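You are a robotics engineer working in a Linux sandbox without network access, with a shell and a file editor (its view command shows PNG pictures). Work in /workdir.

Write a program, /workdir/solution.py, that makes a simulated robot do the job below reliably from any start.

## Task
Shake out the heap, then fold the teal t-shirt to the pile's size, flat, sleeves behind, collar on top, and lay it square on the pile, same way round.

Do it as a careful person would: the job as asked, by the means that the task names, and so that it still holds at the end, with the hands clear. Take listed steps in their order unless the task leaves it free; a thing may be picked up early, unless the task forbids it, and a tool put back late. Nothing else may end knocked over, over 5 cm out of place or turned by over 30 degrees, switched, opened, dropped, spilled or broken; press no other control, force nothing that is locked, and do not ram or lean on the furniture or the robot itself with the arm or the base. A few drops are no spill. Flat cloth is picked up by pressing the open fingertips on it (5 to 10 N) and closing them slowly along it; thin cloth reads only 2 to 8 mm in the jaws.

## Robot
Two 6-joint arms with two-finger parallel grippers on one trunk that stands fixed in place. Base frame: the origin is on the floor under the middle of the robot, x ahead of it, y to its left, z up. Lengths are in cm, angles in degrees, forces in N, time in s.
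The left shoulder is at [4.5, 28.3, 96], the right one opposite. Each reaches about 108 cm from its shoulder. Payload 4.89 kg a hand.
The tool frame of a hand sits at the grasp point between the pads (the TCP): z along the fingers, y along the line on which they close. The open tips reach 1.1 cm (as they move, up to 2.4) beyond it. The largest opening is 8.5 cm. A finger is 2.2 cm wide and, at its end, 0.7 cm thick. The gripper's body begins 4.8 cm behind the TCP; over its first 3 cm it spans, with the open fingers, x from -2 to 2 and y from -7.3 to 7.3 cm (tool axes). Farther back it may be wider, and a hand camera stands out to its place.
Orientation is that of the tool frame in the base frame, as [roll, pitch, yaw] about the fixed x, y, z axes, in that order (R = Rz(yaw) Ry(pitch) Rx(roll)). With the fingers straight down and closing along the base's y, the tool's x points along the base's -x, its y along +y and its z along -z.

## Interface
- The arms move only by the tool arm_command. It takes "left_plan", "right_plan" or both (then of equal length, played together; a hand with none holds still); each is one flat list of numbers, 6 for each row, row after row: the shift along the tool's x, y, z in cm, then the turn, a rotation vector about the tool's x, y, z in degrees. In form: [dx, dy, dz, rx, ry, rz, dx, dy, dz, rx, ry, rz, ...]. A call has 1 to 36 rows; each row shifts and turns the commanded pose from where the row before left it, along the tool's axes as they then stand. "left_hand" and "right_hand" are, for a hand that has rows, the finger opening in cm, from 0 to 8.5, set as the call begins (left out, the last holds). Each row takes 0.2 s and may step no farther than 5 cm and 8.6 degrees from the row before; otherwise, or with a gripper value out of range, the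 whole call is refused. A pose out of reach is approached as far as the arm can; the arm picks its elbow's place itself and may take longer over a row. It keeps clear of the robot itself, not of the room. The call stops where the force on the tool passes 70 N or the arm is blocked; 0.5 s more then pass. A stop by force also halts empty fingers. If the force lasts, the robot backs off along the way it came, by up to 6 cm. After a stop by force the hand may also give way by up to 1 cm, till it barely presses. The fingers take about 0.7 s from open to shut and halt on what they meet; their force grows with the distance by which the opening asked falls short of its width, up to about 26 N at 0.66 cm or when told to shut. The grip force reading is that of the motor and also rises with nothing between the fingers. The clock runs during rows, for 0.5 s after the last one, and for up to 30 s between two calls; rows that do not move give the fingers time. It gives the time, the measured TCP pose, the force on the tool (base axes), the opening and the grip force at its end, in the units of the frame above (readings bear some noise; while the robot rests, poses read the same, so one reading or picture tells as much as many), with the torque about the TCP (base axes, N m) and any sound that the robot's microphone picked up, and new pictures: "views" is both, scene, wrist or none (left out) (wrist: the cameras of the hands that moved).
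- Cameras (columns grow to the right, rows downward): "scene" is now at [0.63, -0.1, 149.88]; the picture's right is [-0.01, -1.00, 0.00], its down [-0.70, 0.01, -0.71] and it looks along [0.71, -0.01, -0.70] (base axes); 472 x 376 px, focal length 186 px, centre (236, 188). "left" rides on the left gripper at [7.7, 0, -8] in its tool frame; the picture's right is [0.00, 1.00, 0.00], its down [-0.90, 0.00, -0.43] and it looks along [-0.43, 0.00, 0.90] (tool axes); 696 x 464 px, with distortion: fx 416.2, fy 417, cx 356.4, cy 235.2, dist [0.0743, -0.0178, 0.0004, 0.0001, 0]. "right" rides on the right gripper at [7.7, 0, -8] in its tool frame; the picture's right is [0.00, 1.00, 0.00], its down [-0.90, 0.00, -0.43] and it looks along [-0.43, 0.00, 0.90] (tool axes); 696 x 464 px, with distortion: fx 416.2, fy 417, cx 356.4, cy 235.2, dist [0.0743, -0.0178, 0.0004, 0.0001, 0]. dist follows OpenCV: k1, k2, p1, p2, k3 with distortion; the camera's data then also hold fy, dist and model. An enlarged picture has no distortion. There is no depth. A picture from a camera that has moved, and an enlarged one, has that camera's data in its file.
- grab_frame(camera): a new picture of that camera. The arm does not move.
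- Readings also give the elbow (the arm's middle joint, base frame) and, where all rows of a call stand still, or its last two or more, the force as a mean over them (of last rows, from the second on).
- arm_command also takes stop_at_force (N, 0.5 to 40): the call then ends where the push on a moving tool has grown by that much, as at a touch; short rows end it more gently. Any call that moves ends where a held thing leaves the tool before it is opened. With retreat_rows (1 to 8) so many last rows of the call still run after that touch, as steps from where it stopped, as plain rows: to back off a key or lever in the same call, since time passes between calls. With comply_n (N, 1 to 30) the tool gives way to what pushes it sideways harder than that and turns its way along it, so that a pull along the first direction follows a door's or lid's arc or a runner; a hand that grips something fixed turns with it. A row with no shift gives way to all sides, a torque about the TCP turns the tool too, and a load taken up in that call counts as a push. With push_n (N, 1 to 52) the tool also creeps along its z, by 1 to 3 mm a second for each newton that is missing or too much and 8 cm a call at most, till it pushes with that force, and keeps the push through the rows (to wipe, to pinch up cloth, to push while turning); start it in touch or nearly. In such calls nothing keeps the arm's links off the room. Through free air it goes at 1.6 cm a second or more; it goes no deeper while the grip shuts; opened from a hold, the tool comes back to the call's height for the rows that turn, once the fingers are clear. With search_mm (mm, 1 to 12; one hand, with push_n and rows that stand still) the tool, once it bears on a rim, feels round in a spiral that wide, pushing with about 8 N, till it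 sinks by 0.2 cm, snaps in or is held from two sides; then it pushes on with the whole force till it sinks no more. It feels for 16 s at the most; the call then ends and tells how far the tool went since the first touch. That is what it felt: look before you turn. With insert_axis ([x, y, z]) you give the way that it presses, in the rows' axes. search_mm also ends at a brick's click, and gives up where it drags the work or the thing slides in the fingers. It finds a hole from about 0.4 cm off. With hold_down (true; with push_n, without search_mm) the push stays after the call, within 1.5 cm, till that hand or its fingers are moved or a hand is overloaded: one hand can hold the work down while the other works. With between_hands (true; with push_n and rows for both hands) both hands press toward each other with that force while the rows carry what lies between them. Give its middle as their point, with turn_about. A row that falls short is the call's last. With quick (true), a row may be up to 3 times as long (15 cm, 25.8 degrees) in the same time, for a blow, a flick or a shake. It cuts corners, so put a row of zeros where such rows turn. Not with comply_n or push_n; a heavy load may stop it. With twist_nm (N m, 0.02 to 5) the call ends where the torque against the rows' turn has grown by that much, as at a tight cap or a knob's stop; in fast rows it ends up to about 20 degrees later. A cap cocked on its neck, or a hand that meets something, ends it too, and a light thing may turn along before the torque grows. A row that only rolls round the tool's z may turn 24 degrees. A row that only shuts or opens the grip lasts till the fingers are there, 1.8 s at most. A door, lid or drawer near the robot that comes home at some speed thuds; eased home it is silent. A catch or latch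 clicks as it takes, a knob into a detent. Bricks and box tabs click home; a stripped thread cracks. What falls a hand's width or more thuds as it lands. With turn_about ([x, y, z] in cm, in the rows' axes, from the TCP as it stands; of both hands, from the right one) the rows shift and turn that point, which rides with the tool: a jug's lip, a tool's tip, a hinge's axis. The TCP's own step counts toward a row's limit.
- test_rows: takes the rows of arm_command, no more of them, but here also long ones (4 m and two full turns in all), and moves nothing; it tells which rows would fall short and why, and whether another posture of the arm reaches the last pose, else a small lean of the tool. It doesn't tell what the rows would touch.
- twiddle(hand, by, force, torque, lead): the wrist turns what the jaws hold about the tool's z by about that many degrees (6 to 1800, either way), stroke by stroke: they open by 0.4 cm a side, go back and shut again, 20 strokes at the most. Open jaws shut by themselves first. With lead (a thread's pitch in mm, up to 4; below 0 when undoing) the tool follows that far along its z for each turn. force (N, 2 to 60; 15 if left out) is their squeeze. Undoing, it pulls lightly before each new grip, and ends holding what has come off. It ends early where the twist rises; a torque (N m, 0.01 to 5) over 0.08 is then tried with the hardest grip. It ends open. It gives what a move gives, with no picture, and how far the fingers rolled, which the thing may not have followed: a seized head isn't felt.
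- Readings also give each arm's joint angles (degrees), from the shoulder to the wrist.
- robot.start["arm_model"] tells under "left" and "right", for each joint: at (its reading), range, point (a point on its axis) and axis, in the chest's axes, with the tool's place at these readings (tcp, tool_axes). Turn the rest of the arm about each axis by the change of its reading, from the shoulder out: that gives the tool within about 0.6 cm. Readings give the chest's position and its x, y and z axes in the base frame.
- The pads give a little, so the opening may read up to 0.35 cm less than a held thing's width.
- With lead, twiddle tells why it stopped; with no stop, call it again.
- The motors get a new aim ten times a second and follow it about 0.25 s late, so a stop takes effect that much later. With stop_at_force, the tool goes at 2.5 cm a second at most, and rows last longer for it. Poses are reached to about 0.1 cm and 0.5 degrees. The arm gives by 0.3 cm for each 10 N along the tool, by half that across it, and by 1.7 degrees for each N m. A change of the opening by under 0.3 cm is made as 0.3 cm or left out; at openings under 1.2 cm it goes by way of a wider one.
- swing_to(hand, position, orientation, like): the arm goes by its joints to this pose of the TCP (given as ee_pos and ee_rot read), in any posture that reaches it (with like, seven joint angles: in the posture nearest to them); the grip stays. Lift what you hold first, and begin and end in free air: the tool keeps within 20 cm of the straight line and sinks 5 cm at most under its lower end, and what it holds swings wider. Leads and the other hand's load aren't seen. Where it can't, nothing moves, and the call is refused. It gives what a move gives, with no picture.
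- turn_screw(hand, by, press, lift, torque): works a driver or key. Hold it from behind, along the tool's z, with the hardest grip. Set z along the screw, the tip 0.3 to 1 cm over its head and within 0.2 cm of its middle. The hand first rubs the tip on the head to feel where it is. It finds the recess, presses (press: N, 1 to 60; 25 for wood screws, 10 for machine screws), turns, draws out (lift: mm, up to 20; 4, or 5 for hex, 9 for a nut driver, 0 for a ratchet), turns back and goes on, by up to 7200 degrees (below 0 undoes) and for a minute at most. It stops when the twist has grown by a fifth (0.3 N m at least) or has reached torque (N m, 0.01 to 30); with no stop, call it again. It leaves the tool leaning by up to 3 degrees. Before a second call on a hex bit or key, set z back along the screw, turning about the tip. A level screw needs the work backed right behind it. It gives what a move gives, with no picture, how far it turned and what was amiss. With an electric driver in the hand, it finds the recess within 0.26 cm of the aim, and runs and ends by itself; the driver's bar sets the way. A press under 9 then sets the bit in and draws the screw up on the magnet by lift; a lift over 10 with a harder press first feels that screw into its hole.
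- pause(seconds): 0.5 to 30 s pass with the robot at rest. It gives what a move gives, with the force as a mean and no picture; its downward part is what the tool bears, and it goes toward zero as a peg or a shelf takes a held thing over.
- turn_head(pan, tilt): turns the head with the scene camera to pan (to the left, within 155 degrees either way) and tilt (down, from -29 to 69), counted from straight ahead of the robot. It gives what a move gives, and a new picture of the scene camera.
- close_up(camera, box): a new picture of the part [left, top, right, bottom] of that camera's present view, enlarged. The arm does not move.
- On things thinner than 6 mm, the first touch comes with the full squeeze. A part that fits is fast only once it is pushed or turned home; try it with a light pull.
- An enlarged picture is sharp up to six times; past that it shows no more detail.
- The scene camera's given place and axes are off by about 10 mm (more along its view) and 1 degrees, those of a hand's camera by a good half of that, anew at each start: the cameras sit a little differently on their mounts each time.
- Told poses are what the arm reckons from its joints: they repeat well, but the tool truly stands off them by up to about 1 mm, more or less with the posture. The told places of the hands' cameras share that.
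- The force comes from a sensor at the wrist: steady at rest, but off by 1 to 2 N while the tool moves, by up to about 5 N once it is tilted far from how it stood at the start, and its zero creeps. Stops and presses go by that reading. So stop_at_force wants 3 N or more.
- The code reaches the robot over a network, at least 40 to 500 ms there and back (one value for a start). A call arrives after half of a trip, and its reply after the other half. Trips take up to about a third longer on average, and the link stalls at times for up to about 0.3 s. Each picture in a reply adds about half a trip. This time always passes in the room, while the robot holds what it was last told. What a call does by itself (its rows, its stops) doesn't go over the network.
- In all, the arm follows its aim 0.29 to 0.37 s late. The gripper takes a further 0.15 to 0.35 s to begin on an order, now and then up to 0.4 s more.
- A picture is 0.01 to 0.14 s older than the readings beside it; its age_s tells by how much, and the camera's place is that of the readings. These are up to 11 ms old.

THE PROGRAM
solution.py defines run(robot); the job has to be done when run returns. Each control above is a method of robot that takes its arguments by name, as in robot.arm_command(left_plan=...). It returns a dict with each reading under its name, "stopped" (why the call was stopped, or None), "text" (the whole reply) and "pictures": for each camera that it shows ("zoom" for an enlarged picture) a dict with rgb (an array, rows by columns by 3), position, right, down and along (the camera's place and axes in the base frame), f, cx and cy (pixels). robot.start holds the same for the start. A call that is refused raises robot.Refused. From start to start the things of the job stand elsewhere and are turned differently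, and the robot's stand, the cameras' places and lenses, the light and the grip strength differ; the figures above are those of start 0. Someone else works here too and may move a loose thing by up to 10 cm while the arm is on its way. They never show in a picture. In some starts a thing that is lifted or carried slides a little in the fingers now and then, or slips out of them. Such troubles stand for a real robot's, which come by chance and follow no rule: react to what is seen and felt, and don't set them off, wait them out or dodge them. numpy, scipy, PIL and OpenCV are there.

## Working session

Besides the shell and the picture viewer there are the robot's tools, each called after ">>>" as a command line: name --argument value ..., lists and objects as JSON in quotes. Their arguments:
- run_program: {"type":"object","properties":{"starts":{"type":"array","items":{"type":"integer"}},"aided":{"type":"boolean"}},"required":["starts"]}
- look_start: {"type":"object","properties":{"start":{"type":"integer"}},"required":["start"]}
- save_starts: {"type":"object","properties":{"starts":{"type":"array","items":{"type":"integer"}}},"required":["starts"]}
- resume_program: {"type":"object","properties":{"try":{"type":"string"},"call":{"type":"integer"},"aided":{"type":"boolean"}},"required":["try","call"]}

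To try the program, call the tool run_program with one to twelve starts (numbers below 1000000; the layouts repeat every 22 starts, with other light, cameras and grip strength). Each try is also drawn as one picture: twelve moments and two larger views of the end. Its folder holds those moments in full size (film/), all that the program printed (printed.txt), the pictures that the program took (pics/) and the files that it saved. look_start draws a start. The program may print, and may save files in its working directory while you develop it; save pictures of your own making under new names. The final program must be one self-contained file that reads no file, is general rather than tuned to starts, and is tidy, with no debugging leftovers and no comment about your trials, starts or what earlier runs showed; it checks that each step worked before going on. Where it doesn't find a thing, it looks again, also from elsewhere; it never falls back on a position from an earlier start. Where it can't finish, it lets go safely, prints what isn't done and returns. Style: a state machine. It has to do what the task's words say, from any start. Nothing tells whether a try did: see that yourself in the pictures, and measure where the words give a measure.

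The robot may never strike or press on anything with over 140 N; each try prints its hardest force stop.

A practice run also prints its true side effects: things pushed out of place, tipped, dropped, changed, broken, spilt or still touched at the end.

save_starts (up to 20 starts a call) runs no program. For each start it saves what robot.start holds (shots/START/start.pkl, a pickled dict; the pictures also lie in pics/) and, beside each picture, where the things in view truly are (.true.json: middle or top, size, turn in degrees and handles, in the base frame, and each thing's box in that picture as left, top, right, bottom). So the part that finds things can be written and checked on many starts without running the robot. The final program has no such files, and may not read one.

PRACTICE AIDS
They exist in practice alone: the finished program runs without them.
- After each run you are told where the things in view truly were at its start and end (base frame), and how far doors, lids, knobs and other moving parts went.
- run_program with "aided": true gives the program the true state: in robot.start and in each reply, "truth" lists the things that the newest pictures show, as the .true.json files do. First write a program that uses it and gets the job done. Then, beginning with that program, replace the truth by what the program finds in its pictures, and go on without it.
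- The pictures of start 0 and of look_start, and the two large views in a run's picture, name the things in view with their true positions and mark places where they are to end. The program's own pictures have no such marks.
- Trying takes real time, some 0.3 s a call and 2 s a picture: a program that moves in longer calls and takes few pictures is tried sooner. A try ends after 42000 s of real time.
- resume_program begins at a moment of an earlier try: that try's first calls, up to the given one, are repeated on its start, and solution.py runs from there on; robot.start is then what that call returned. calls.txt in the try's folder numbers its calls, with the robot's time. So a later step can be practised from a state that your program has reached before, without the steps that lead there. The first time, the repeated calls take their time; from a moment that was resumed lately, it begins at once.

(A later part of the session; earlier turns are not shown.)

View /workdir/pics/m.png

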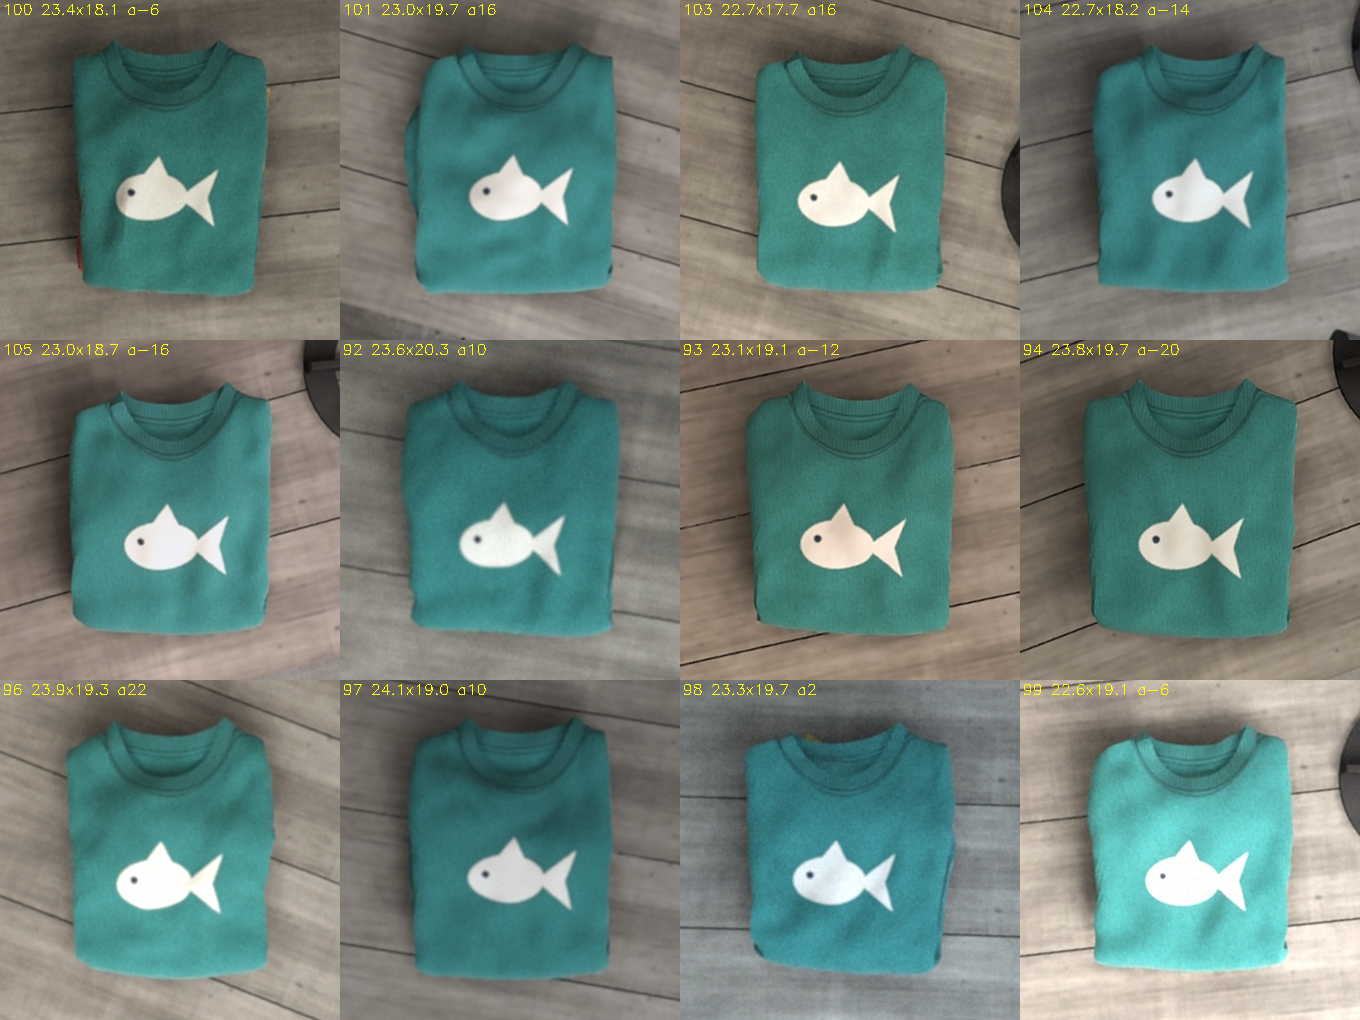

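```bash
cd /workdir && for r in runs/032_start*; do echo "== $r: $(wc -l < $r/calls.txt) calls; $(ls $r/pics/*.png 2>/dev/null | wc -l) pics"; cat $r/printed.txt | tail -5; done; cat dev/story.py; ls runs/032_start94 keep/032_start94
```

```text
== runs/032_start100: 131 calls; 28 pics
== runs/032_start101: 107 calls; 25 pics
== runs/032_start103: 122 calls; 28 pics
== runs/032_start104: 126 calls; 28 pics
== runs/032_start105: 124 calls; 28 pics
== runs/032_start92: 103 calls; 25 pics
== runs/032_start93: 123 calls; 28 pics
== runs/032_start94: 163 calls; 32 pics
== runs/032_start96: 116 calls; 27 pics
== runs/032_start97: 105 calls; 25 pics
== runs/032_start98: 123 calls; 28 pics
== runs/032_start99: 151 calls; 31 pics
import sys,glob,cv2,os,numpy as np
sys.path.insert(0,'dev'); from t14 import load
from main import *
cols=int(sys.argv[1]); sc=float(sys.argv[2]); T=[]
for r in sys.argv[3:]:
    for f in sorted(glob.glob(r+'/pics/*.png')):
        n=os.path.basename(f)
        if int(n[:3])<22 or 'scene' in n: continue
        v=load(f)
        if 'right' in n and os.environ.get('R') is None and v['position'][2]>120: continue
        P=Plan(v,73.4); im=P.rgb[70:385,90:470,::-1].copy(); im=cv2.resize(im,None,fx=sc,fy=sc,interpolation=cv2.INTER_AREA)
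        cv2.putText(im,r.split('start')[-1]+' '+n[:-4],(2,12),0,.42,(0,255,255),1); T.append(im)
while len(T)%cols: T.append(T[0]*0)
cv2.imwrite('pics/m.png',np.vstack([np.hstack(T[i:i+cols]) for i in range(0,len(T),cols)]))
keep/032_start94:
film
pics

runs/032_start94:
calls.txt
film
film.png
pics
printed.txt
solution.py
```

```bash
cd /workdir && sed -n 1,530p solution.py
```

```text
"""Shake out a heaped t-shirt, fold it to the size of a pile and lay it on the pile.

Lengths are in cm and angles in degrees, in the base frame. A hand's pose is
[x, y, z, yaw, lean_x, lean_y]: the place of its shut fingertips, its turn about the
vertical, and how far the fingers point away from straight down.
"""
import itertools
from contextlib import suppress

import cv2
import numpy as np
from scipy.ndimage import gaussian_filter1d, map_coordinates, maximum_filter1d
from scipy.optimize import least_squares
from scipy.spatial.transform import Rotation

HANDS = ("left", "right")
SIDE = {"left": 1, "right": -1}
OTHER = {"left": "right", "right": "left"}

# The arm's build: first axis, offsets of the wrist, and upper arm plus forearm.
ARM_ROOT = {"left": np.array([6.0, 42.0, 96.0]), "right": np.array([6.0, -42.0, 96.0])}
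WRIST_ASIDE, WRIST_LINK, TOOL_LENGTH, ARM_LENGTH = 13.35, 10.0, 24.2, 81.6
TIP = 2.4

BITE = 3.0          # opening with which cloth is pinched
INSET = 2.0         # a pinch's distance from the cloth's edge
PRESS = 7           # N on the fingertips while they close
SHOULDER = 14.5     # how far from its middle the shirt is held to lay it flat

# Where a side's crease is held: (toward the collar, how far inside the pile's edge).
# The shoulders spread a little in the last fold, so that end is folded narrower.
CREASE = ((-7.5, 0.9), (-40.8, 0.3))
DRIFT = 0.3         # how far the collar moves to the right as the sides go under

# The last fold: a wide bite makes a ridge that carries every layer, and hands that roll
# inward keep the sides from flaring. The left hand leans more, to reach across to the pile.
WIDE_BITE = 7.5
LEAN = {"left": 24, "right": 10}
ROLL = 24
SPLAY = 4.2         # how far the collar's end hangs ahead of the hands
MOST_TILT = 50
PAT = 0.3           # how far under the pile's top the shut fingertips would be in a pat

TOLERANCE = 2.3     # by how much the folded shirt's size may differ from the pile's
OVERHANG = 1.5      # how far it may stand out over the pile's edges
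BARE = 1.2          # how far the pile may show beside it
OFF_CENTRE = 1.8    # how far the collar may lie from its middle
MOST_SHAKES, MOST_LAYS, MOST_FOLDS, MOST_TROUBLES = 12, 5, 4, 12

# Half the outline of a small t-shirt from neck to hem: (toward the collar, sideways).
PATTERN = np.array([(-1.1, 0), (-0.8, 3), (0, 5.2), (-1.5, 6.8), (-4.8, 13.2), (-11.2, 24.8),
                    (-19.2, 19.6), (-18.2, 15.9), (-43.5, 15.3), (-43.5, 0)])
CUFF_TOP, CUFF_LOW, HEM_CORNER = PATTERN[[5, 6, 8]]


class Trouble(Exception):
    """A step did not work."""


# ---------------------------------------------------------------- geometry

def unit(v):
    return np.asarray(v, float) / (np.linalg.norm(v) + 1e-9)


def heading(v):
    return float(np.degrees(np.arctan2(v[1], v[0])))


def direction(angle):
    return np.array([np.cos(np.radians(angle)), np.sin(np.radians(angle))])


def wrap(angle):
    return (angle + 180) % 360 - 180


class Frame:
    """A place and a heading on the table; its first axis points to a garment's collar."""

    def __init__(self, origin, angle):
        self.origin, self.angle = np.asarray(origin, float), wrap(angle)
        self.ahead, self.aside = direction(angle), direction(angle + 90)

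    def world(self, points):
        return self.origin + np.asarray(points) @ [self.ahead, self.aside]

    def local(self, points):
        return (np.asarray(points) - self.origin) @ np.transpose([self.ahead, self.aside])


def pose(xy, z, yaw=0.0, lean=(0, 0)):
    return np.array([xy[0], xy[1], z, yaw, lean[0], lean[1]], float)


def raised(q, dz):
    return q + [0, 0, dz, 0, 0, 0]


def tool_frame(q):
    """The TCP and the tool's axes at a pose."""
    c, s = direction(q[3])
    lean = Rotation.from_rotvec([q[5], -q[4], 0], degrees=True).as_matrix()
    axes = lean @ [[-c, -s, 0], [-s, c, 0], [0, 0, -1]]
    return q[:3] - TIP * axes[:, 2], axes


def pose_of(tip, axes, yaw):
    """The pose with these fingertips and tool axes, its yaw counted near the one given."""
    lean = unit(axes[:2, 2]) * np.degrees(np.arccos(np.clip(-axes[2, 2], -1, 1)))
    upright = Rotation.from_rotvec([-lean[1], lean[0], 0], degrees=True).apply(axes[:, 0])
    return np.array([*tip, yaw + wrap(heading(-upright) - yaw), *lean])


def arm_heading(hand, point):
    d = point[:2] - ARM_ROOT[hand][:2]
    return heading(d) + SIDE[hand] * np.degrees(np.arcsin(WRIST_ASIDE / np.linalg.norm(d)))


def spare_reach(hand, q):
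    tcp, axes = tool_frame(q)
    wrist = tcp - TOOL_LENGTH * axes[:, 2]
    out = direction(arm_heading(hand, wrist))
    joint = wrist - WRIST_LINK * unit(np.cross(axes[:, 2], [-out[1], out[0], 0])) - ARM_ROOT[hand]
    return ARM_LENGTH - np.hypot(joint[:2] @ out, joint[2])


def within_reach(hand, q, outward=None):
    """The pose, leant outward as far as the arm needs to get there."""
    q = q.copy()
    for _ in range(75):
        if spare_reach(hand, q) > 0.6:
            return q
        q[4:] += direction(arm_heading(hand, q)) if outward is None else outward
    raise Trouble(f"the {hand} hand cannot reach {q[:3].round()}")


def ridge_pose(hand, frame, spot, z, roll=0, tilt=0):
    """A pose that closes along a garment, rolled toward its middle and tilted toward its collar."""
    side = SIDE[hand]
    turn = Rotation.from_euler("yxz", [-tilt, -side * (LEAN[hand] + roll), frame.angle], degrees=True)
    axes = turn.as_matrix() @ tool_frame(pose((0, 0), 0, -90 * side))[1]
    return pose_of([*frame.world(spot), z], axes, frame.angle - 90 * side)


def pinch_pose(hand, xy, z, closing, other=None):
    """A pose with both fingertips level that closes about along the heading `closing`.

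    Where the other hand works close by, at `other`, camera and wrist keep away from it.
    """
    arm, options = arm_heading(hand, xy), []
    gap = np.inf if other is None else np.linalg.norm(other - xy)
    for off, half_turn in itertools.product(range(-80, 91, 10), (-90, 90)):
        twist = wrap(closing + off + half_turn - arm)
        ahead = direction(arm + twist)
        for lean in sorted(range(-38, 25, 2), key=abs) if abs(twist) < 140 else ():
            q = pose(xy, z, arm + twist, ahead * lean)
            if gap < 20 and (lean < 0 or q[4:] @ unit(other - xy) < np.interp(gap, (9, 14), (19, 9))):
                continue
            if spare_reach(hand, q) > 0.8:
                options.append((abs(off) + 1.5 * abs(lean) + 0.02 * abs(twist), q))
                break
    if not options:
        raise Trouble(f"the {hand} hand cannot pinch at {xy.round()}")
    return min(options, key=lambda option: option[0])[1]


# ---------------------------------------------------------------- arms

class Arms:
    """Moves the hands through poses and keeps their latest readings."""

    def __init__(self, robot):
        self.robot, self.last = robot, dict(robot.start)
        self.yaw, self.unloaded = dict.fromkeys(HANDS, 0.0), {}

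    def call(self, name, **arguments):
        try:
            reply = getattr(self.robot, name)(**arguments)
        except self.robot.Refused as refusal:
            raise Trouble(f"{name} was refused: {refusal}") from refusal
        self.last.update(reply)
        return reply

    def tool(self, hand):
        axes = Rotation.from_euler("xyz", self.last[hand + "_ee_rot"], degrees=True).as_matrix()
        return np.array(self.last[hand + "_ee_pos"], float), axes

    def at(self, hand):
        tcp, axes = self.tool(hand)
        q = pose_of(tcp + TIP * axes[:, 2], axes, self.yaw[hand])
        self.yaw[hand] = q[3]
        return q

    def holds(self, hand):
        return 0.06 < self.last[hand + "_width"] < 2.5

    def play(self, paths, opening=None, **options):
        """Runs one row for each pose of the paths, and checks that the hands got there."""
        length = len(next(iter(paths.values())))
        for first in range(0, length, 36):
            arguments = dict(options)
            for hand, path in paths.items():
                frames = [self.tool(hand)] + [tool_frame(q) for q in path[first:first + 36]]
                rows = [[*(a.T @ (q - p)), *Rotation.from_matrix(a.T @ b).as_rotvec(degrees=True)]
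                        for (p, a), (q, b) in zip(frames, frames[1:])]
                arguments[hand + "_plan"] = np.round(rows, 4).ravel().tolist()
                if opening is not None:
                    arguments[hand + "_hand"] = opening
            stopped = self.call("arm_command", **arguments).get("stopped")
            miss = 0
            for hand, path in paths.items():
                gaps = [np.linalg.norm(self.tool(hand)[0] - tool_frame(q)[0])
                        + np.linalg.norm(self.tool(hand)[1] - tool_frame(q)[1])
                        for q in path[first:first + 36]]
                self.yaw[hand] = path[first + int(np.argmin(gaps))][3]
                miss = max(miss, gaps[-1])
            if stopped or miss > 2:
                raise Trouble(stopped or "a hand fell short of its aim")

    def move(self, ways, step=4.6, quick=False, rest=0, opening=None):
        """Takes each hand through its list of poses, the hands keeping pace with each other."""
        step, turn = (2 * step, 23) if quick else (step, 8.2)
        paths = {hand: [self.at(hand)] for hand in ways}
        ways = {hand: paths[hand] + list(way) for hand, way in ways.items()}
        for leg in range(1, len(next(iter(ways.values())))):
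            count = 1
            while True:
                part = {hand: [within_reach(hand, q) for q in
                               np.linspace(way[leg - 1], way[leg], count + 1)[1:]]
                        for hand, way in ways.items()}
                worst = 0
                for hand in ways:
                    frames = [tool_frame(q) for q in paths[hand][-1:] + part[hand]]
                    for (p, a), (q, b) in zip(frames, frames[1:]):
                        angle = np.degrees(Rotation.from_matrix(a.T @ b).magnitude())
                        worst = max(worst, np.linalg.norm(q - p) / step, angle / turn)
                if worst <= 1 or count > 100:
                    break
                count = max(count + 1, int(count * worst))
            for hand in ways:
                paths[hand] += part[hand] + part[hand][-1:] * quick
        self.play({hand: path[1:] + path[-1:] * rest for hand, path in paths.items()},
                  opening, quick=quick)

    def stay(self, hands, rows=1, opening=None, **options):
        for hand in hands:
            options[hand + "_plan"] = [0] * 6 * rows
            if opening is not None:
                options[hand + "_hand"] = opening
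        self.call("arm_command", **options)

    def check_hold(self, hands):
        for hand in hands:
            if not self.holds(hand):
                raise Trouble(f"the {hand} hand does not hold the cloth")

    def carry(self, ways, **options):
        self.move(ways, **options)
        self.check_hold(ways)

    def feel(self, hand):
        """Creeps down till the fingertips touch something, and returns their height."""
        plan = {hand + "_plan": [0, 0, 0.12, 0, 0, 0] * 36}
        for _ in range(3):
            if self.call("arm_command", stop_at_force=4, **plan).get("stopped"):
                return self.at(hand)[2]
        raise Trouble(f"the {hand} hand felt nothing below it")

    def press(self, hands, force):
        """Feels its way down till the fingertips bear on what lies below them."""
        for _ in range(5):
            self.stay(hands, 2, push_n=force)
            hands = [hand for hand in hands if self.last[hand + "_ft_force"][2] < self.unloaded[hand] + 1]
            if not hands:
                return

    def pinch(self, poses, thickness=0.3, hover=16, bite=BITE):
        """Comes down on the cloth from above, presses on it and closes the fingers."""
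        apart = 8 * (len(poses) - 1)
        self.move({hand: [q + [-apart / 2, apart * SIDE[hand], hover + 8, 0, 0, 0], raised(q, hover)]
                   for hand, q in poses.items()}, quick=True, opening=bite)
        self.unloaded = {hand: self.last[hand + "_ft_force"][2] for hand in poses}
        sunk = thickness - (bite / 8.5) ** 2
        self.move({hand: [raised(q, sunk + 3), raised(q, sunk + 0.5)] for hand, q in poses.items()})
        empty = list(poses)
        for again in range(3):
            if again:
                self.stay(empty, opening=bite + 0.5 * again)
                self.move({hand: [raised(poses[hand], sunk + dz) for dz in (2, 0.5)] for hand in empty})
            self.press(empty, PRESS + again)
            self.stay(empty, 1, opening=0, push_n=PRESS + again)
            empty = [hand for hand in poses if not self.holds(hand)]
            if not empty:
                break
        self.check_hold(poses)

    def shake(self, hands, depth):
        self.play({hand: [raised(self.at(hand), dz) for dz in (-depth, -depth, 0, 0) * 2]
                   for hand in hands}, quick=True)
        self.check_hold(hands)

    def release(self, hands, opening=BITE + 0.5, step=4.6):
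        self.stay(hands, opening=opening)
        self.move({hand: [self.at(hand) - np.r_[back * self.tool(hand)[1][:, 2], 0, 0, 0] for back in (4, 12)]
                   for hand in hands}, step)


# ---------------------------------------------------------------- cameras

def camera_axes(view):
    return np.array([view["right"], view["down"], view["along"]])


def lens(view):
    matrix = [[view["f"], 0, view["cx"]], [0, view.get("fy", view["f"]), view["cy"]], [0, 0, 1]]
    distortion = view.get("dist")
    return np.array(matrix, float), np.zeros(5) if distortion is None else np.array(distortion, float)


def sight_lines(view, pixels):
    """Directions through these pixels, in the camera's axes."""
    flat = cv2.undistortPoints(np.asarray(pixels, float).reshape(-1, 1, 2) + 0.5, *lens(view))
    return np.c_[flat[:, 0], np.ones(len(flat))]


def remounted(view, mount):
    """The view with its camera turned by mount[:3] and shifted by mount[3:] in its own axes."""
    right, down, along = Rotation.from_rotvec(mount[:3], degrees=True).as_matrix() @ camera_axes(view)
    position = view["position"] + mount[3:] @ camera_axes(view)
    return dict(view, right=right, down=down, along=along, position=position)


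def calibrate(views):
    """Finds how the hand cameras sit on their mounts, from spots that several views share.

    Takes (hand, view) pairs; returns each hand's correction and the spots' places.
    """
    sift, spots = cv2.SIFT_create(2500, contrastThreshold=0.01), []
    for _, view in views:
        grey = cv2.GaussianBlur(cv2.cvtColor(view["rgb"], cv2.COLOR_RGB2GRAY), (0, 0), 0.8)
        keys, looks = sift.detectAndCompute(cv2.createCLAHE(2, (6, 6)).apply(grey), None)
        spots.append((sight_lines(view, [key.pt for key in keys]), looks))

    def meet(mounts, i, j, a, b):
        """How far two bundles of sight lines miss each other (px), where, and how far away."""
        one, two = (remounted(views[k][1], mounts.reshape(2, 6)[HANDS.index(views[k][0])])
                    for k in (i, j))
        a, b, base = a @ camera_axes(one), b @ camera_axes(two), two["position"] - one["position"]
        normal = np.cross(a, b)
        size = np.linalg.norm(normal, axis=1) + 1e-9
        depth = (np.cross(base, b) * normal).sum(1) / size ** 2
        miss = normal @ base / size / np.maximum(depth, 20) * one["f"]
        return miss, one["position"] + a * depth[:, None], depth

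    mounts, pairs = np.zeros(12), []
    for i, j in itertools.combinations(range(len(views)), 2):
        matches = [m for m, n in cv2.BFMatcher().knnMatch(spots[i][1], spots[j][1], k=2)
                   if m.distance < 0.75 * n.distance]
        a = spots[i][0][[m.queryIdx for m in matches]]
        b = spots[j][0][[m.trainIdx for m in matches]]
        miss, _, depth = meet(mounts, i, j, a, b)
        good = (abs(miss) < 25) & (depth > 20) & (depth < 200)
        pairs.append((i, j, a[good], b[good]))
    for scale in (5, 1.5, 0.6):
        mounts = least_squares(lambda m: np.concatenate([meet(m, *p)[0] for p in pairs] + [m / 2]),
                               mounts, loss="cauchy", f_scale=scale).x
    places = [place[abs(miss) < 1] for miss, place, _ in (meet(mounts, *p) for p in pairs)]
    return dict(zip(HANDS, mounts.reshape(2, 6))), np.vstack(places)


class Plan:
    """A picture redrawn as seen from straight above, true to scale at the height z."""

    SCALE, SIZE = 5, np.array([84, 112])

    def __init__(self, view, z):
        self.corner = np.array([88, view["position"][1]]) + self.SIZE / 2
        xy = self.place(np.moveaxis(np.indices(self.SIZE * self.SCALE), 0, -1))
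        seen = (np.dstack([xy, np.full(xy.shape[:2], z)]) - view["position"]) @ camera_axes(view).T
        x, y = np.moveaxis(seen[..., :2] / np.maximum(seen[..., 2:], 1), -1, 0)
        matrix, (k1, k2, p1, p2, k3) = lens(view)
        r = np.minimum(x * x + y * y, 2)
        gain = 1 + k1 * r + k2 * r ** 2 + k3 * r ** 3
        u = matrix[0, 2] + matrix[0, 0] * (x * gain + 2 * p1 * x * y + p2 * (r + 2 * x * x))
        v = matrix[1, 2] + matrix[1, 1] * (y * gain + 2 * p2 * x * y + p1 * (r + 2 * y * y))
        self.rgb = cv2.remap(view["rgb"], np.float32(u - 0.5), np.float32(v - 0.5), cv2.INTER_LINEAR)

    def place(self, cells):
        return self.corner - (np.asarray(cells) + 0.5) / self.SCALE

    def cell(self, points):
        return (self.corner - points) * self.SCALE - 0.5


def teal(rgb):
    r, g, b = np.moveaxis(cv2.GaussianBlur(rgb, (0, 0), 0.8).astype(np.float32), -1, 0)
    return (g - r > 0.22 * g + 3) & (b - r > 0.12 * g) & (b < 1.15 * g) & (b > 0.62 * g)


def tints(rgb):
    """Hue and strength of the colours, leaving out the dark and the teal."""
    hsv = cv2.cvtColor(cv2.GaussianBlur(rgb, (0, 0), 0.8), cv2.COLOR_RGB2HSV).astype(int)
    return 2 * hsv[..., 0], hsv[..., 1] * (hsv[..., 2] > 45) * ~teal(rgb)


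def blobs(mask):
    """The outlines of a mask's patches, the largest first."""
    clean = cv2.morphologyEx(mask.astype(np.uint8), cv2.MORPH_OPEN, np.ones((3, 3), np.uint8))
    found = cv2.findContours(clean, cv2.RETR_EXTERNAL, cv2.CHAIN_APPROX_NONE)[0]
    return sorted(found, key=cv2.contourArea, reverse=True)


def resampled(line, step):
    run = np.r_[0, np.cumsum(np.linalg.norm(np.diff(line, axis=0), axis=1))]
    return np.stack([np.interp(np.arange(0, run[-1], step), run, c) for c in line.T], 1)


# ---------------------------------------------------------------- garments

def pattern_rim():
    """Points round the whole pattern, and the outward direction at each."""
    points = resampled(np.vstack([PATTERN, PATTERN[-2::-1] * [1, -1]]), 0.8)
    along = np.roll(points, -1, 0) - np.roll(points, 1, 0)
    return points, along[:, ::-1] * [1, -1] / np.linalg.norm(along, axis=1, keepdims=True)


RIM, RIM_OUT = pattern_rim()

# The parts of the outline by which the shirt is recognised while the rest is hidden or rumpled.
HEM = RIM[:, 0] < -29
BODY = (RIM[:, 0] < -22) | (abs(RIM[:, 1]) < 12)
YOKE = {s: (RIM[:, 0] > -20) & (s * RIM[:, 1] > -13) & ((RIM[:, 0] > -6) | (s * RIM[:, 1] > 0))
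        for s in (1, -1)}
FLANK = BODY & (RIM[:, 1] < np.where(RIM[:, 0] > -20, 6, 0))


class Shape:
    """A garment's outline in a plan."""

    STEP = 0.25

    def __init__(self, plan, blob):
        self.plan = plan
        self.mask = cv2.drawContours(np.zeros(plan.rgb.shape[:2], np.uint8), [blob], 0, 1, -1)
        self.inner = plan.place(np.argwhere(self.mask))
        self.area, self.middle = len(self.inner) / plan.SCALE ** 2, self.inner.mean(0)
        inside, outside = (cv2.distanceTransform(m, cv2.DIST_L2, 5) for m in (self.mask, 1 - self.mask))
        self.depths = np.where(self.mask, inside - 0.5, 0.5 - outside) / plan.SCALE
        rim = gaussian_filter1d(plan.place(blob[:, 0, ::-1]), 1.5, axis=0, mode="wrap")
        self.rim = resampled(np.vstack([rim, rim[:1]]), self.STEP)
        if cv2.contourArea(np.float32(self.rim), oriented=True) < 0:
            self.rim = self.rim[::-1]

    def depth(self, points):
        """How far inside the outline the points lie."""
        cells = np.moveaxis(self.plan.cell(np.atleast_2d(points)), -1, 0)
        return map_coordinates(self.depths, cells, order=1, mode="nearest")

    def corners(self):
        """The outline's sharp points, each with the direction in which it points."""
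        n = int(3 / self.STEP)
        a, b = self.rim - np.roll(self.rim, n, 0), np.roll(self.rim, -n, 0) - self.rim
        turn = np.degrees(np.arctan2(a[:, 0] * b[:, 1] - a[:, 1] * b[:, 0], (a * b).sum(1)))
        sharp = (turn >= min(40, turn.max())) & (turn == maximum_filter1d(turn, 2 * n, mode="wrap"))
        return [(self.rim[i], unit(unit(a[i]) - unit(b[i]))) for i in np.flatnonzero(sharp)]

    def edges(self, corner, longest=24):
        """The two straight edges that leave a corner, the shorter one first."""
        first, found = np.argmin(np.linalg.norm(self.rim - corner, axis=1)), []
        for way in (1, -1):
            line = self.rim[(first + way * np.arange(2, int(longest / self.STEP))) % len(self.rim)]
            n = 4
            while n < len(line) - 1 and np.ptp(line[:n + 1] @ direction(heading(line[n] - line[0]) + 90)) < 0.7:
                n += 1
            found.append(line[n - 1] - corner)
        return sorted(found, key=np.linalg.norm)

    def unlike_sleeve(self, corner):
        """How little a corner looks like a sleeve's tip: square, with a cuff for one edge."""
        short, long = self.edges(corner)
        return (abs(np.linalg.norm(short) - np.linalg.norm(CUFF_TOP - CUFF_LOW))
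                + max(0, np.linalg.norm(long) - 15) / 2
                + abs(abs(wrap(heading(long) - heading(short))) - 87) / 8)

    def inside(self, point, out, inset=INSET):
        """The place for a pinch at the edge that faces `out` near `point`."""
        line = point + np.outer(np.arange(5, -8, -0.1), out)
        deep = np.flatnonzero(self.depth(line) > 0)
        if not len(deep):
            raise Trouble("an edge of the shirt is not where it should be")
        return line[deep[0]] - inset * out

    def fit(self, part, angles=range(0, 360, 8)):
        """Lays a part of the pattern on the outline; returns the mean misfit and the frame."""
        points = np.vstack([RIM[part], RIM[part] - 1.5 * RIM_OUT[part]])
        wanted = np.repeat([0, 1.4], part.sum())

        def misfit(x):
            return self.depth(Frame(x[:2], x[2]).world(points)) - wanted

        def cost(x):
            return np.minimum(abs(misfit(x)), 3).mean()

        anchors = [p * [1, s] for p in (CUFF_TOP, HEM_CORNER) for s in (1, -1)
                   if np.linalg.norm(RIM[part] - p * [1, s], axis=1).min() < 1]
        seeds = [[*Frame(corner, angle).world(-anchor), angle] for corner, _ in self.corners()
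                 for anchor in anchors for angle in angles]
        best = min((least_squares(misfit, seed, loss="cauchy", f_scale=0.6, diff_step=1e-4).x
                    for seed in sorted(seeds, key=cost)[:4]), key=cost)
        return cost(best), Frame(best[:2], best[2])

    def print_spots(self):
        """The places where the pale print shows that marks the middle of the shirt's front."""
        rgb = self.plan.rgb.astype(float)
        cloth = np.median(rgb[self.mask > 0], axis=0)
        pale = (self.depths > 0.8) & (rgb[..., 0] > cloth[1]) & (rgb[..., 2] > cloth[1])
        return self.plan.place(np.argwhere(pale))

    def shows_print(self):
        return len(self.print_spots()) > self.plan.SCALE ** 2

    def is_centred(self, frame):
        """Whether the front lies on top, its middle on the frame's first axis."""
        aside = frame.local(self.print_spots())[:, 1]
        return self.shows_print() and abs(np.percentile(aside, (2, 98)).mean()) < OFF_CENTRE

    def box(self, toward=None):
        """Frame, length and width of a folded garment; its collar end has the blunter corners."""
        def lopsided(angle):
```

```bash
cd /workdir && sed -n 530,1052p solution.py
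```

```text
        def lopsided(angle):
            frame = Frame(self.middle, angle)
            return abs(self.depth(frame.world(frame.local(self.rim) * [1, -1]))).mean()

        _, size, angle = cv2.minAreaRect(np.float32(self.rim))
        angle = toward if toward is not None else angle + 90 * (size[1] > size[0])
        frame = Frame(self.middle, min(angle + np.arange(-12, 12.1, 0.5), key=lopsided))
        low, high = frame.local(self.rim).min(0), frame.local(self.rim).max(0)
        middle = (low + high) / 2
        turned = toward is None and middle[0] < 0
        return Frame(frame.world(middle), frame.angle + 180 * turned), *(high - low)


def find_shirt(view, z):
    plan = Plan(view, z)
    found = blobs(teal(plan.rgb))
    if not found or cv2.contourArea(found[0]) < 80 * plan.SCALE ** 2:
        return None
    return Shape(plan, found[0])


def find_pile(view, z):
    """The top shirt of the pile: a plain, strongly coloured oblong."""
    plan = Plan(view, z)
    hue, strength = tints(plan.rgb)
    for blob in blobs(strength > 115)[:4]:
        if cv2.contourArea(blob) < 150 * plan.SCALE ** 2:
            break
        depths = Shape(plan, blob).depths
        inner, around = depths > 1, abs(depths + 3) < 1
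        strong = strength > (np.median(strength[inner]) + np.median(strength[around])) / 2
        same = abs(wrap(hue - np.median(hue[inner]))) < 23
        for top in blobs(strong & same & (depths > -3))[:1]:
            shape = Shape(plan, top)
            _, length, width = shape.box()
            if shape.area > max(200, 0.82 * length * width) and 1.05 < length / width < 1.5:
                return shape
    return None


# ---------------------------------------------------------------- the job

class Job:
    """The state machine: each state does one step, checks it and returns the next state."""

    def __init__(self, robot):
        self.arms = Arms(robot)
        self.mounts = self.table = self.front = None
        self.pile = self.pile_size = self.pile_top = self.pile_hue = None
        self.shape = self.frame = self.sleeve = None
        self.shakes = self.lays = self.folds = self.troubles = self.misses = 0
        self.drawn = 0.0
        self.undone = "the shirt is not shaken out, folded or laid on the pile"

    # -- looking

    @staticmethod
    def overhead(hand, xy, z):
        """The pose from which the hand's camera looks straight down at xy."""
        yaw = arm_heading(hand, np.array(xy)) - 158 * SIDE[hand]
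        return pose(xy + 2.5 * direction(yaw), z, yaw, -25 * direction(yaw))

    def picture(self, hand):
        view = self.arms.call("grab_frame", camera=hand)["pictures"][hand]
        return remounted(view, self.mounts[hand]) if self.mounts else view

    def go_overhead(self):
        self.arms.move({"left": [self.overhead("left", (74, 11), 128)],
                        "right": [self.overhead("right", (78, -30), 128)]},
                       quick=True, rest=1, opening=8.5)

    def park(self, hand):
        self.arms.move({hand: [pose((54, 36 * SIDE[hand]), self.table + 32)]}, quick=True)

    def picture_from(self, hand, xy, height):
        self.arms.move({hand: [self.overhead(hand, xy, self.table + height)]}, quick=True, rest=1, opening=8.5)
        return self.picture(hand)

    def level(self, xy):
        """The height of what lies under the shirt at xy."""
        on_pile = (abs(self.pile.local(xy)) < self.pile_size / 2 + 2.5).all()
        return self.pile_top if on_pile else self.table

    def see_shirt(self, height=0.4):
        self.go_overhead()
        shape = find_shirt(self.picture("left"), self.table + height)
        if not shape or shape.middle[1] < -10:
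            level = self.level(shape.middle) if shape else self.table
            shape = find_shirt(self.picture("right"), level + height) or shape
        if not shape:
            self.park("right")
            shape = find_shirt(self.picture_from("left", (90, 20), 45), self.table + height)
        if not shape:
            raise Trouble("the shirt is not in sight")
        self.shape = shape
        return shape

    def see_pile(self):
        """Finds the pile, feels its height once, and measures it from straight above."""
        self.park("left")
        for spot in ((78, -30), (76, -48), (80, -12), (76, 8)):
            shape = find_pile(self.picture_from("right", spot, 55), self.table + 3)
            if not shape:
                continue
            if self.pile_top is None:
                self.arms.move({"right": [pose(shape.middle, self.table + 11)]}, quick=True, opening=0)
                self.pile_top = self.arms.feel("right")
                self.arms.move({"right": [raised(self.arms.at("right"), 10)]})
            shape = find_pile(self.picture_from("right", shape.middle, 44), self.pile_top - 1)
            if shape:
                self.pile, *size = shape.box()
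                self.pile_size = np.add(size, 0.4)
                self.pile_hue = np.median(tints(shape.plan.rgb)[0][shape.mask > 0])
                return
        raise Trouble("the pile is not in sight")

    def free_middle(self, half_width):
        """A y within reach of both hands at which something this wide lies clear of the pile."""
        corners = self.pile.world(self.pile_size / 2 * list(itertools.product((1, -1), repeat=2)))
        return float(np.clip(corners[:, 1].max() + half_width + 2, 12, 16))

    # -- states

    def survey(self):
        """Calibrates the hand cameras, and finds the table's top, its front edge and the pile."""
        views = []
        for left, right in ((pose((66, 22), 116), pose((66, -26), 116)),
                            (pose((78, 26), 116, -90), pose((78, -30), 116, 90))):
            self.arms.move({"left": [left], "right": [right]}, quick=True, rest=1, opening=8.5)
            views += [(hand, self.picture(hand)) for hand in HANDS]
        self.go_overhead()
        views += [(hand, self.picture(hand)) for hand in HANDS]
        mounts, spots = calibrate(views)
        heights = spots[spots[:, 2] > 40, 2]
        if len(heights) < 60:
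            raise Trouble("the table is not in sight")
        level = max(heights, key=lambda z: (abs(heights - z) < 0.4).sum())
        on_top = spots[abs(spots[:, 2] - level) < 0.6]
        self.mounts, self.table = mounts, float(np.median(on_top[:, 2]))
        self.front = float(np.percentile(on_top[:, 0], 1)) - 1.8
        self.see_pile()
        return self.look

    def look(self):
        """Sees how the shirt lies and picks the step that brings it nearer to lying face up.

        Laying it by its shoulders keeps the upper side up; laying it by a hem that lies far
        turns it over. Where neither helps, it is hung up again by the hand that rights it.
        """
        shape = self.see_shirt()
        if self.is_strip(shape):
            return self.draw_pile_near
        pile = find_pile(self.picture("right"), self.pile_top - 1)
        self.pile = pile.box(self.pile.angle)[0] if pile else self.pile
        self.sleeve, face_up = None, shape.shows_print()
        if shape.area > 700:
            misfit, body = shape.fit(BODY)
            self.frame, turn = body, abs(body.angle)
            spread = misfit < 1 and shape.area > 1150 and np.ptp(shape.rim @ body.ahead) > 40
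            if face_up and misfit < 0.6 and self.lays and self.lies_square():
                return self.fold_left_side
            may_lay = self.lays < MOST_LAYS and (not spread or (turn < 40 if face_up else turn > 140))
            misfit, self.frame = shape.fit(HEM, np.r_[-36:37:8, 144:217:8])
            if misfit < 0.5 and may_lay:
                return self.lay_by_hem
            (misfit, self.frame), side = min(((shape.fit(YOKE[s]), s) for s in (1, -1)),
                                             key=lambda fit: fit[0][0])
            if misfit < 0.55 or spread:
                self.frame = body if spread else self.frame
                if may_lay and abs(self.frame.angle) < 60:
                    return self.lay_by_shoulders
                self.sleeve = (self.frame.world(CUFF_TOP * [1, side]),
                               "left" if (side > 0) == face_up else "right")
        return self.shake_out if self.shakes < MOST_SHAKES else self.give_up

    def lies_square(self):
        """Whether the shirt lies straight ahead at its full length, both sleeves out at its sides."""
        rim = self.frame.local(self.shape.rim)
        return (self.shape.area > 1290 and abs(self.frame.angle) < 7 and np.ptp(rim[:, 0]) > 41.8
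                and min(rim[:, 1].max(), -rim[:, 1].min()) > 18.5)

    def first_grip(self, misses):
        """The hand and pose to lift the shirt with: at a sleeve's tip, or after a miss at the next corner."""
        shape = self.shape

        def rank(corner):
            if self.sleeve:
                return np.linalg.norm(corner - self.sleeve[0])
            if shape.area < 450:
                return -corner @ direction(-70)
            return shape.unlike_sleeve(corner) - corner[0] / 10

        corners = sorted((corner for corner, _ in shape.corners()), key=rank)
        corner = corners[misses % len(corners)]
        hand = "left" if corner[1] > 0 else "right"
        if self.sleeve and not misses:
            hand = self.sleeve[1]
        inward = unit(sum(shape.edges(corner, 6.5)))
        spot = corner + 1.7 * inward
        return hand, pinch_pose(hand, spot, self.level(spot), heading(inward) + 90)

    def shake_out(self):
        """Hangs the shirt by a corner, takes its lowest one too, shakes it and lays it down."""
        arms, table = self.arms, self.table
        self.undone = "the shirt is not shaken out, folded or laid on the pile"
        self.shakes, self.lays = self.shakes + 1, 0
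        misses, self.misses = self.misses, self.misses + 1
        first, grip = self.first_grip(misses)
        second, side = OTHER[first], SIDE[first]
        self.park(second)
        arms.pinch({first: grip})
        top = pose((81, 3), table + 57, grip[3])
        clear = 44 if self.level(self.shape.middle) > table else 15
        arms.carry({first: [raised(grip, clear), top]})
        arms.shake([first], 12)

        length = self.hanging_length(top)
        aside = pose((self.front + 4, 7 + 28 * side), table + length - 21 - 2 * side, grip[3])
        touch = pose((top[0] - 2, aside[1] - 37 * side), table + length, grip[3])
        watch = pose((self.front + 4, 3 - 8 * side), table + 30)
        arms.move({first: [touch, aside], second: [arms.at(second), watch]}, step=3.5)
        arms.check_hold([first])
        tail = find_shirt(self.picture(second), table + 0.4)
        if not tail:
            raise Trouble("the shirt's lower end is not in sight")
        point, out = max(tail.corners(), key=lambda corner: corner[0] @ (0.15, -side))
        arms.pinch({second: pinch_pose(second, point - 1.7 * out, self.level(point), heading(out) + 90)})

        yaws = {hand: arms.at(hand)[3] for hand in HANDS}
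        middle = self.free_middle(28)

        def pair(x, span, height):
            return {h: pose((x, middle + SIDE[h] * span / 2), table + height, yaws[h]) for h in HANDS}

        span = length - 8
        arms.carry({first: [arms.at(first), pair(78, span, 42)[first]],
                    second: [raised(arms.at(second), 14), pair(78, span, 42)[second]]})
        while span < 56 and arms.last["right_ft_force"][1] - arms.last["left_ft_force"][1] < 3:
            span += 2.5
            arms.carry({hand: [q] for hand, q in pair(78, span, 42).items()})
        arms.shake(HANDS, 8)
        way = [pair(self.front + dx, span - 1, dz) for dx, dz in ((36, 32), (11, 7), (2, 1.5))]
        arms.carry({hand: [step[hand] for step in way] for hand in HANDS}, step=3.5)
        arms.release(HANDS)
        self.misses, self.undone = 0, "the shirt is not folded or laid on the pile"
        return self.look

    def hanging_length(self, top):
        """How far the shirt hangs below the fingertips, as the head camera sees it."""
        view = self.arms.call("grab_frame", camera="scene")["pictures"]["scene"]
        below = lens(view)[0] @ camera_axes(view) @ (raised(top, -18)[:3] - view["position"])
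        found = [blob for blob in blobs(teal(view["rgb"]))
                 if cv2.pointPolygonTest(blob, tuple(below[:2] / below[2]), True) > -12]
        if not found:
            raise Trouble("the hanging shirt is not in sight")
        lines = sight_lines(view, found[0][:, 0]) @ camera_axes(view)
        lowest = (lines[:, 2] / lines[:, 0]).min() * (top[0] - view["position"][0]) + view["position"][2]
        return float(np.clip(top[2] - lowest, 36, 54))

    def lay(self, place, outward, length, *legs):
        """Lifts the shirt by two like places on its edge, shakes it and draws it out flat.

        `place` and the `outward` heading there are in the pattern's axes, and the shirt hangs
        by `length` below them. Each leg lists steps as (beyond the table's edge, height).
        """
        arms, frame = self.arms, self.frame
        self.lays += 1
        grips = {}
        for hand in HANDS:
            side = SIDE[hand] * np.sign(frame.ahead[0])
            out = frame.angle + side * outward
            spot = self.shape.inside(frame.world(np.multiply(place, (1, side))), direction(out))
            grips[hand] = pinch_pose(hand, spot, self.level(spot), out)
        line = (grips["left"] - grips["right"])[:2]
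        span, turn, middle = np.linalg.norm(line) + 0.3, 90 - heading(line), self.free_middle(23)
        arms.pinch(grips)

        def through(*steps):
            return {hand: [pose((self.front + x, middle + SIDE[hand] * span / 2), self.table + height, grip[3] + turn)
                           for x, height in steps] for hand, grip in grips.items()}

        arms.carry({hand: [raised(grips[hand], 12), *way] for hand, way in through((14, length + 9)).items()})
        arms.shake(HANDS, 8)
        for leg in legs:
            arms.carry(through(*leg), step=3.5, rest=3 * (leg is not legs[-1]))
        arms.release(HANDS)

    def lay_by_hem(self):
        """Draws the shirt toward the robot by its hem, which leaves the shoulders at the far end."""
        length = -HEM_CORNER[0] - INSET - BITE / 2
        self.lay(HEM_CORNER - (0, INSET), 180, length,
                 [(length + 1, length + 5)], [(length - 3, length - 1), (4, 9), (-5, 2)])
        frame, length, _ = self.see_shirt().box(0)
        if length < 33:
            raise Trouble("the shirt is not drawn out to its length")
        self.frame = Frame(frame.world((length / 2, 0)), frame.angle)
        return self.lay_by_shoulders

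    def lay_by_shoulders(self):
        """Draws the shirt away from the robot by its shoulders, which leaves it flat and straight."""
        drop = np.interp(SHOULDER, PATTERN[:6, 1], PATTERN[:6, 0])
        length = drop - HEM_CORNER[0] - INSET - BITE / 2
        self.lay((drop, SHOULDER), 25, length,
                 [(-4, length + 2), (3, length - 2), (length - 2.2, 11), (length - 5.5, 1.5), (length + 2.5, 1.3)])
        return self.look

    def fold_side(self, side):
        """Lifts a side by its crease till the sleeve hangs free, and lays it down over the sleeve."""
        arms, frame = self.arms, self.frame
        half, out = self.pile_size[1] / 2, side * frame.aside
        grips = {hand: pinch_pose(hand, frame.world((x, side * (half - spare) - DRIFT)), self.table, heading(out))
                 for hand, (x, spare) in zip(HANDS, CREASE)}
        arms.pinch(grips, hover=8)

        def through(*steps):
            return {hand: [raised(grip, height) - np.r_[inward * out, 0, 0, 0, 0] for inward, height in steps]
                    for hand, grip in grips.items()}

        arms.carry(through((1.9, 7.2), (6.4, 13), (14.3, 17)), step=3, rest=2)
        arms.carry(through((13.9, 14), (6.2, 4.6), (2.8, 2.2), (0.2, 1.0)), step=2)
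        arms.release(HANDS)
        self.park("right")

    def fold_left_side(self):
        self.fold_side(1)
        misfit, self.frame = self.see_shirt(0.6).fit(FLANK)
        outermost = self.frame.local(self.shape.rim)[:, 1].max()
        if misfit > 0.9 or abs(outermost - self.pile_size[1] / 2) > 2:
            raise Trouble("the first side did not fold as it should")
        return self.fold_right_side

    def fold_right_side(self):
        self.fold_side(-1)
        self.see_strip()
        return self.draw_pile_near

    def see_strip(self):
        if not self.is_strip(self.see_shirt(0.8)):
            raise Trouble("the sides are not folded as they should be")
        self.frame = self.shape.box(0)[0]

    def is_strip(self, shape):
        """Whether the shirt lies face up, lengthwise, with both sides folded under."""
        frame, length, width = shape.box(0)
        return (length > 39 and abs(width - self.pile_size[1]) < TOLERANCE
                and shape.area > 0.85 * length * width and shape.is_centred(frame))

    def hang(self):
        """How far the collar's end hangs below the hands in the last fold."""
        return self.pile_size[0] - WIDE_BITE / 2

    def tilt_to_reach(self, nearer=0.0):
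        """The least tilt with which the hands reach over the pile's far end, or None."""
        length, width = self.pile_size
        for tilt in range(10, MOST_TILT + 1, 5):
            poses = {hand: ridge_pose(hand, self.pile, (length / 2 - SPLAY - nearer, SIDE[hand] * (width / 2 - 2.5)),
                                      self.pile_top + self.hang(), ROLL, tilt) for hand in HANDS}
            if all(spare_reach(hand, q) > 0.8 for hand, q in poses.items()):
                return tilt
        return None

    def slide_pile(self, distance):
        """Slides the pile along its length, pushing low on one end with the open fingertips."""
        pile, way = self.pile, np.sign(distance)
        touch = -way * (self.pile_size[0] / 2 + 1.3)
        lean = pile.ahead * (20 if way > 0 else 0)
        path = [within_reach("right", pose(pile.world((touch + x, 0)), self.table + height, pile.angle, lean),
                             pile.ahead)
                for x, height in ((-3 * way, 16), (-3 * way, -0.5), (distance, -0.5),
                                  (distance - 2.5 * way, -0.5), (distance - 3 * way, 16))]
        self.arms.move({"right": path[:1]}, quick=True, opening=8.5)
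        self.arms.move({"right": path[1:2]}, step=3)
        self.arms.move({"right": path[2:3]}, step=0.6)
        with suppress(Trouble):
            self.arms.move({"right": path[3:4]}, step=3)
        self.arms.move({"right": path[3:]}, step=3)

    def draw_pile_near(self):
        """Draws the pile nearer for the while, if the left hand cannot reach over it."""
        self.see_pile()
        for _ in range(3):
            if self.tilt_to_reach():
                break
            before = self.pile
            distance = next((d for d in np.arange(0.5, 12, 0.5) if self.tilt_to_reach(d)), 12)
            self.slide_pile(-distance - 0.5)
            self.see_pile()
            self.drawn -= before.local(self.pile.origin)[0]
        if not self.tilt_to_reach():
            raise Trouble("the pile is out of reach")
        return self.fold_in_half

    def fold_in_half(self):
        """Lifts the strip across its middle and lays it on the pile, the collar's half on top."""
        self.see_strip()
        self.folds += 1
        arms, strip, pile, level = self.arms, self.frame, self.pile, self.pile_top
        length, hang, tilt = self.pile_size[0], self.hang(), self.tilt_to_reach()
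        line = strip.local(self.shape.rim)[:, 0].max() - hang - WIDE_BITE / 2
        asides = {hand: strip.local(self.shape.inside(strip.world((line, 9 * side)), side * strip.aside,
                                                      INSET + (LEAN[hand] - 10) / 40))[1]
                  for hand, side in SIDE.items()}

        def through(*steps):
            return {hand: [ridge_pose(hand, frame, (x, asides[hand]), *rest) for frame, x, *rest in steps]
                    for hand in HANDS}

        arms.pinch({hand: way[0] for hand, way in through((strip, line, self.table)).items()},
                   thickness=0.6, hover=8, bite=WIDE_BITE)
        far, near = length / 2 - SPLAY, length / 2 - hang - 0.9
        arms.carry(through((strip, line, self.table + 9, ROLL), (strip, line + 2, self.table + 17, ROLL),
                           (strip, line + 4, level + hang + 3, ROLL), (pile, far, level + hang + 3, ROLL, tilt)),
                   step=3, rest=3)
        arms.carry(through((pile, far, level + hang - 1.8, ROLL, tilt),
                           (pile, near + 4, level + 5.5, ROLL / 2, max(tilt, 45)),
                           (pile, near, level + 2.5, 0, 50)), step=2)
        arms.release(HANDS, opening=3.2, step=1.5)
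        self.undone = "the shirt does not lie neatly on the pile"
        return self.pat_flat

    def pat_flat(self):
        """Pats the air out of the folded shirt with the open fingertips, row by row."""
        length, width = self.pile_size
        self.park("left")
        way = []
        for x, y in itertools.product(np.linspace(length / 2 - 4, 2.5 - length / 2, 5), (width / 8, -width / 8)):
            spot = self.pile.world((x, y))
            down = within_reach("right", pose(spot, self.pile_top - PAT, self.pile.angle), self.pile.ahead)
            way += [raised(down, 4.5), down, down, raised(down, 4.5)]
        self.arms.move({"right": [raised(way[0], 4)]}, opening=8.5)
        self.arms.move({"right": way})
        return self.inspect

    def covers_pile(self):
        """Whether the shirt is a neat oblong, face up, that just covers the pile."""
        self.park("left")
        shape = find_shirt(self.picture_from("right", self.pile.origin, 44), self.pile_top + 1.5)
        if not shape:
            raise Trouble("the shirt is not on the pile")
        self.shape = shape
        self.frame, *size = shape.box(self.pile.angle)
        hue, strength = tints(shape.plan.rgb)
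        pile = blobs((strength > 115) & (abs(wrap(hue - self.pile_hue)) < 20) & (shape.depths > -8))
        bare = any(shape.depth(shape.plan.place(blob[:, 0, ::-1])).min() < -BARE for blob in pile)
        return (not bare and abs(size - self.pile_size).max() < TOLERANCE
                and shape.area > 0.85 * np.prod(size) and shape.is_centred(self.frame))

    def inspect(self):
        """Checks the shirt against the pile's outline."""
        if not self.covers_pile() or (abs(self.pile.local(self.shape.rim)) > self.pile_size / 2 + OVERHANG).any():
            return self.start_over
        self.undone = None
        return self.put_pile_back if self.drawn > 1.5 else None

    def put_pile_back(self):
        distance, self.drawn = self.drawn, 0.0
        self.slide_pile(distance + 1.2)
        self.pile = Frame(self.pile.world((distance, 0)), self.pile.angle)
        return self.last_look

    def last_look(self):
        return None if self.covers_pile() else self.start_over

    def start_over(self):
        self.undone = "the shirt does not lie neatly on the pile"
        if self.folds >= MOST_FOLDS:
            return self.give_up
        print(f"Starting over: {self.undone}.")
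        return self.look

    def let_go(self):
        """Sets down on the free table what the hands may hold, and takes them clear."""
        arms = self.arms
        if self.table is None:
            return
        shut = {hand: arms.at(hand) for hand in HANDS if arms.last[hand + "_width"] < 2.5}
        if any(q[2] > self.table + 8 for q in shut.values()):
            shift = (78, 10) - np.mean([q[:2] for q in shut.values()], axis=0)
            high = max(self.table + 14, *(q[2] for q in shut.values()))
            steps = (0, high), (1, high), (1, self.table + 8)
            with suppress(Trouble):
                for hand in set(HANDS) - set(shut):
                    self.withdraw(hand)
                arms.move({hand: [pose(q[:2] + shift * part, z, q[3], q[4:]) for part, z in steps]
                           for hand, q in shut.items()})
        with suppress(Trouble):
            arms.stay(HANDS, opening=5)
        for hand in sorted(HANDS, key=lambda hand: arms.at(hand)[0]):
            self.withdraw(hand)

    def withdraw(self, hand):
        with suppress(Trouble):
            q = self.arms.at(hand)
            self.arms.move({hand: [raised(q, max(0, self.table + 20 - q[2]))]})
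            self.park(hand)

    def recover(self):
        """After a step that failed: lets go, and starts over from what there is to see."""
        self.troubles += 1
        self.let_go()
        if self.troubles >= MOST_TROUBLES:
            return self.give_up
        if self.pile is None:
            return self.survey
        return self.look if self.undone else self.last_look

    def give_up(self):
        self.let_go()
        if self.drawn > 1.5:
            with suppress(Trouble):
                self.put_pile_back()
        print(f"Not done: {self.undone or 'the last check of the pile'}.")


def run(robot):
    job = Job(robot)
    state = job.survey
    while state:
        try:
            state = state()
        except Trouble as trouble:
            print(f"{state.__name__}: {trouble}")
            state = job.recover
```

```bash
cd /workdir && python3 dev/story.py 8 0.5 runs/032_start94 runs/032_start99 runs/032_start100 && cp pics/m.png pics/story_032_long.png && python3 dev/t22.py runs/032_start* 2>&1 | tail -14
```

```text
032_start100 163 far,left [1.4 0.5] near,right [-0.4 -0.7] size [22.5 18.5] 23.4x18.1 fill 0.91 ang 3.0 out area 2
032_start101 136 far,left [0.6 1.1] near,right [0.3 0.4] size [22.4 18.3] 23.1x19.7 fill 0.91 ang 1.0 out area 2
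032_start103 143 far,left [ 0.4 -0.3] near,right [ 0.2 -0.3] size [22.1 18.2] 22.7x17.7 fill 0.93 ang 1.0 out area 0
032_start104 147 far,left [ 0.1 -0.1] near,right [ 0.5 -0.2] size [22.2 18.4] 22.7x18.2 fill 0.94 ang -1.5 out area 0
032_start105 146 far,left [ 0.3 -0.5] near,right [0.2 0.5] size [22.4 18.7] 23.0x18.7 fill 0.92 ang -1.0 out area 0
032_start92 131 far,left [0.2 1.2] near,right [0.4 0.1] size [23.  18.9] 23.6x20.3 fill 0.91 ang 1.5 out area 3
032_start93 144 far,left [0.4 0.6] near,right [ 0.1 -0.1] size [22.5 18.8] 23.1x19.1 fill 0.92 ang 2.0 out area 0
032_start94 191 far,left [0.6 0.7] near,right [0.2 0.1] size [22.8 19. ] 23.7x19.7 fill 0.92 ang 0.5 out area 0
032_start96 144 far,left [0.6 0.3] near,right [0.5 0.2] size [23.  18.9] 23.9x19.3 fill 0.90 ang 1.0 out area 0
032_start97 133 far,left [ 0.7 -0.1] near,right [0.4 0.2] size [23.1 18.9] 24.1x19.0 fill 0.93 ang -2.0 out area 0
032_start98 143 far,left [0.8 1.2] near,right [0.4 0.6] size [22.2 18.4] 23.2x19.7 fill 0.90 ang 3.5 out area 2
032_start99 175 far,left [0.1 0.2] near,right [-0.   0.3] size [22.3 18.6] 22.4x19.1 fill 0.91 ang -0.5 out area 0
```

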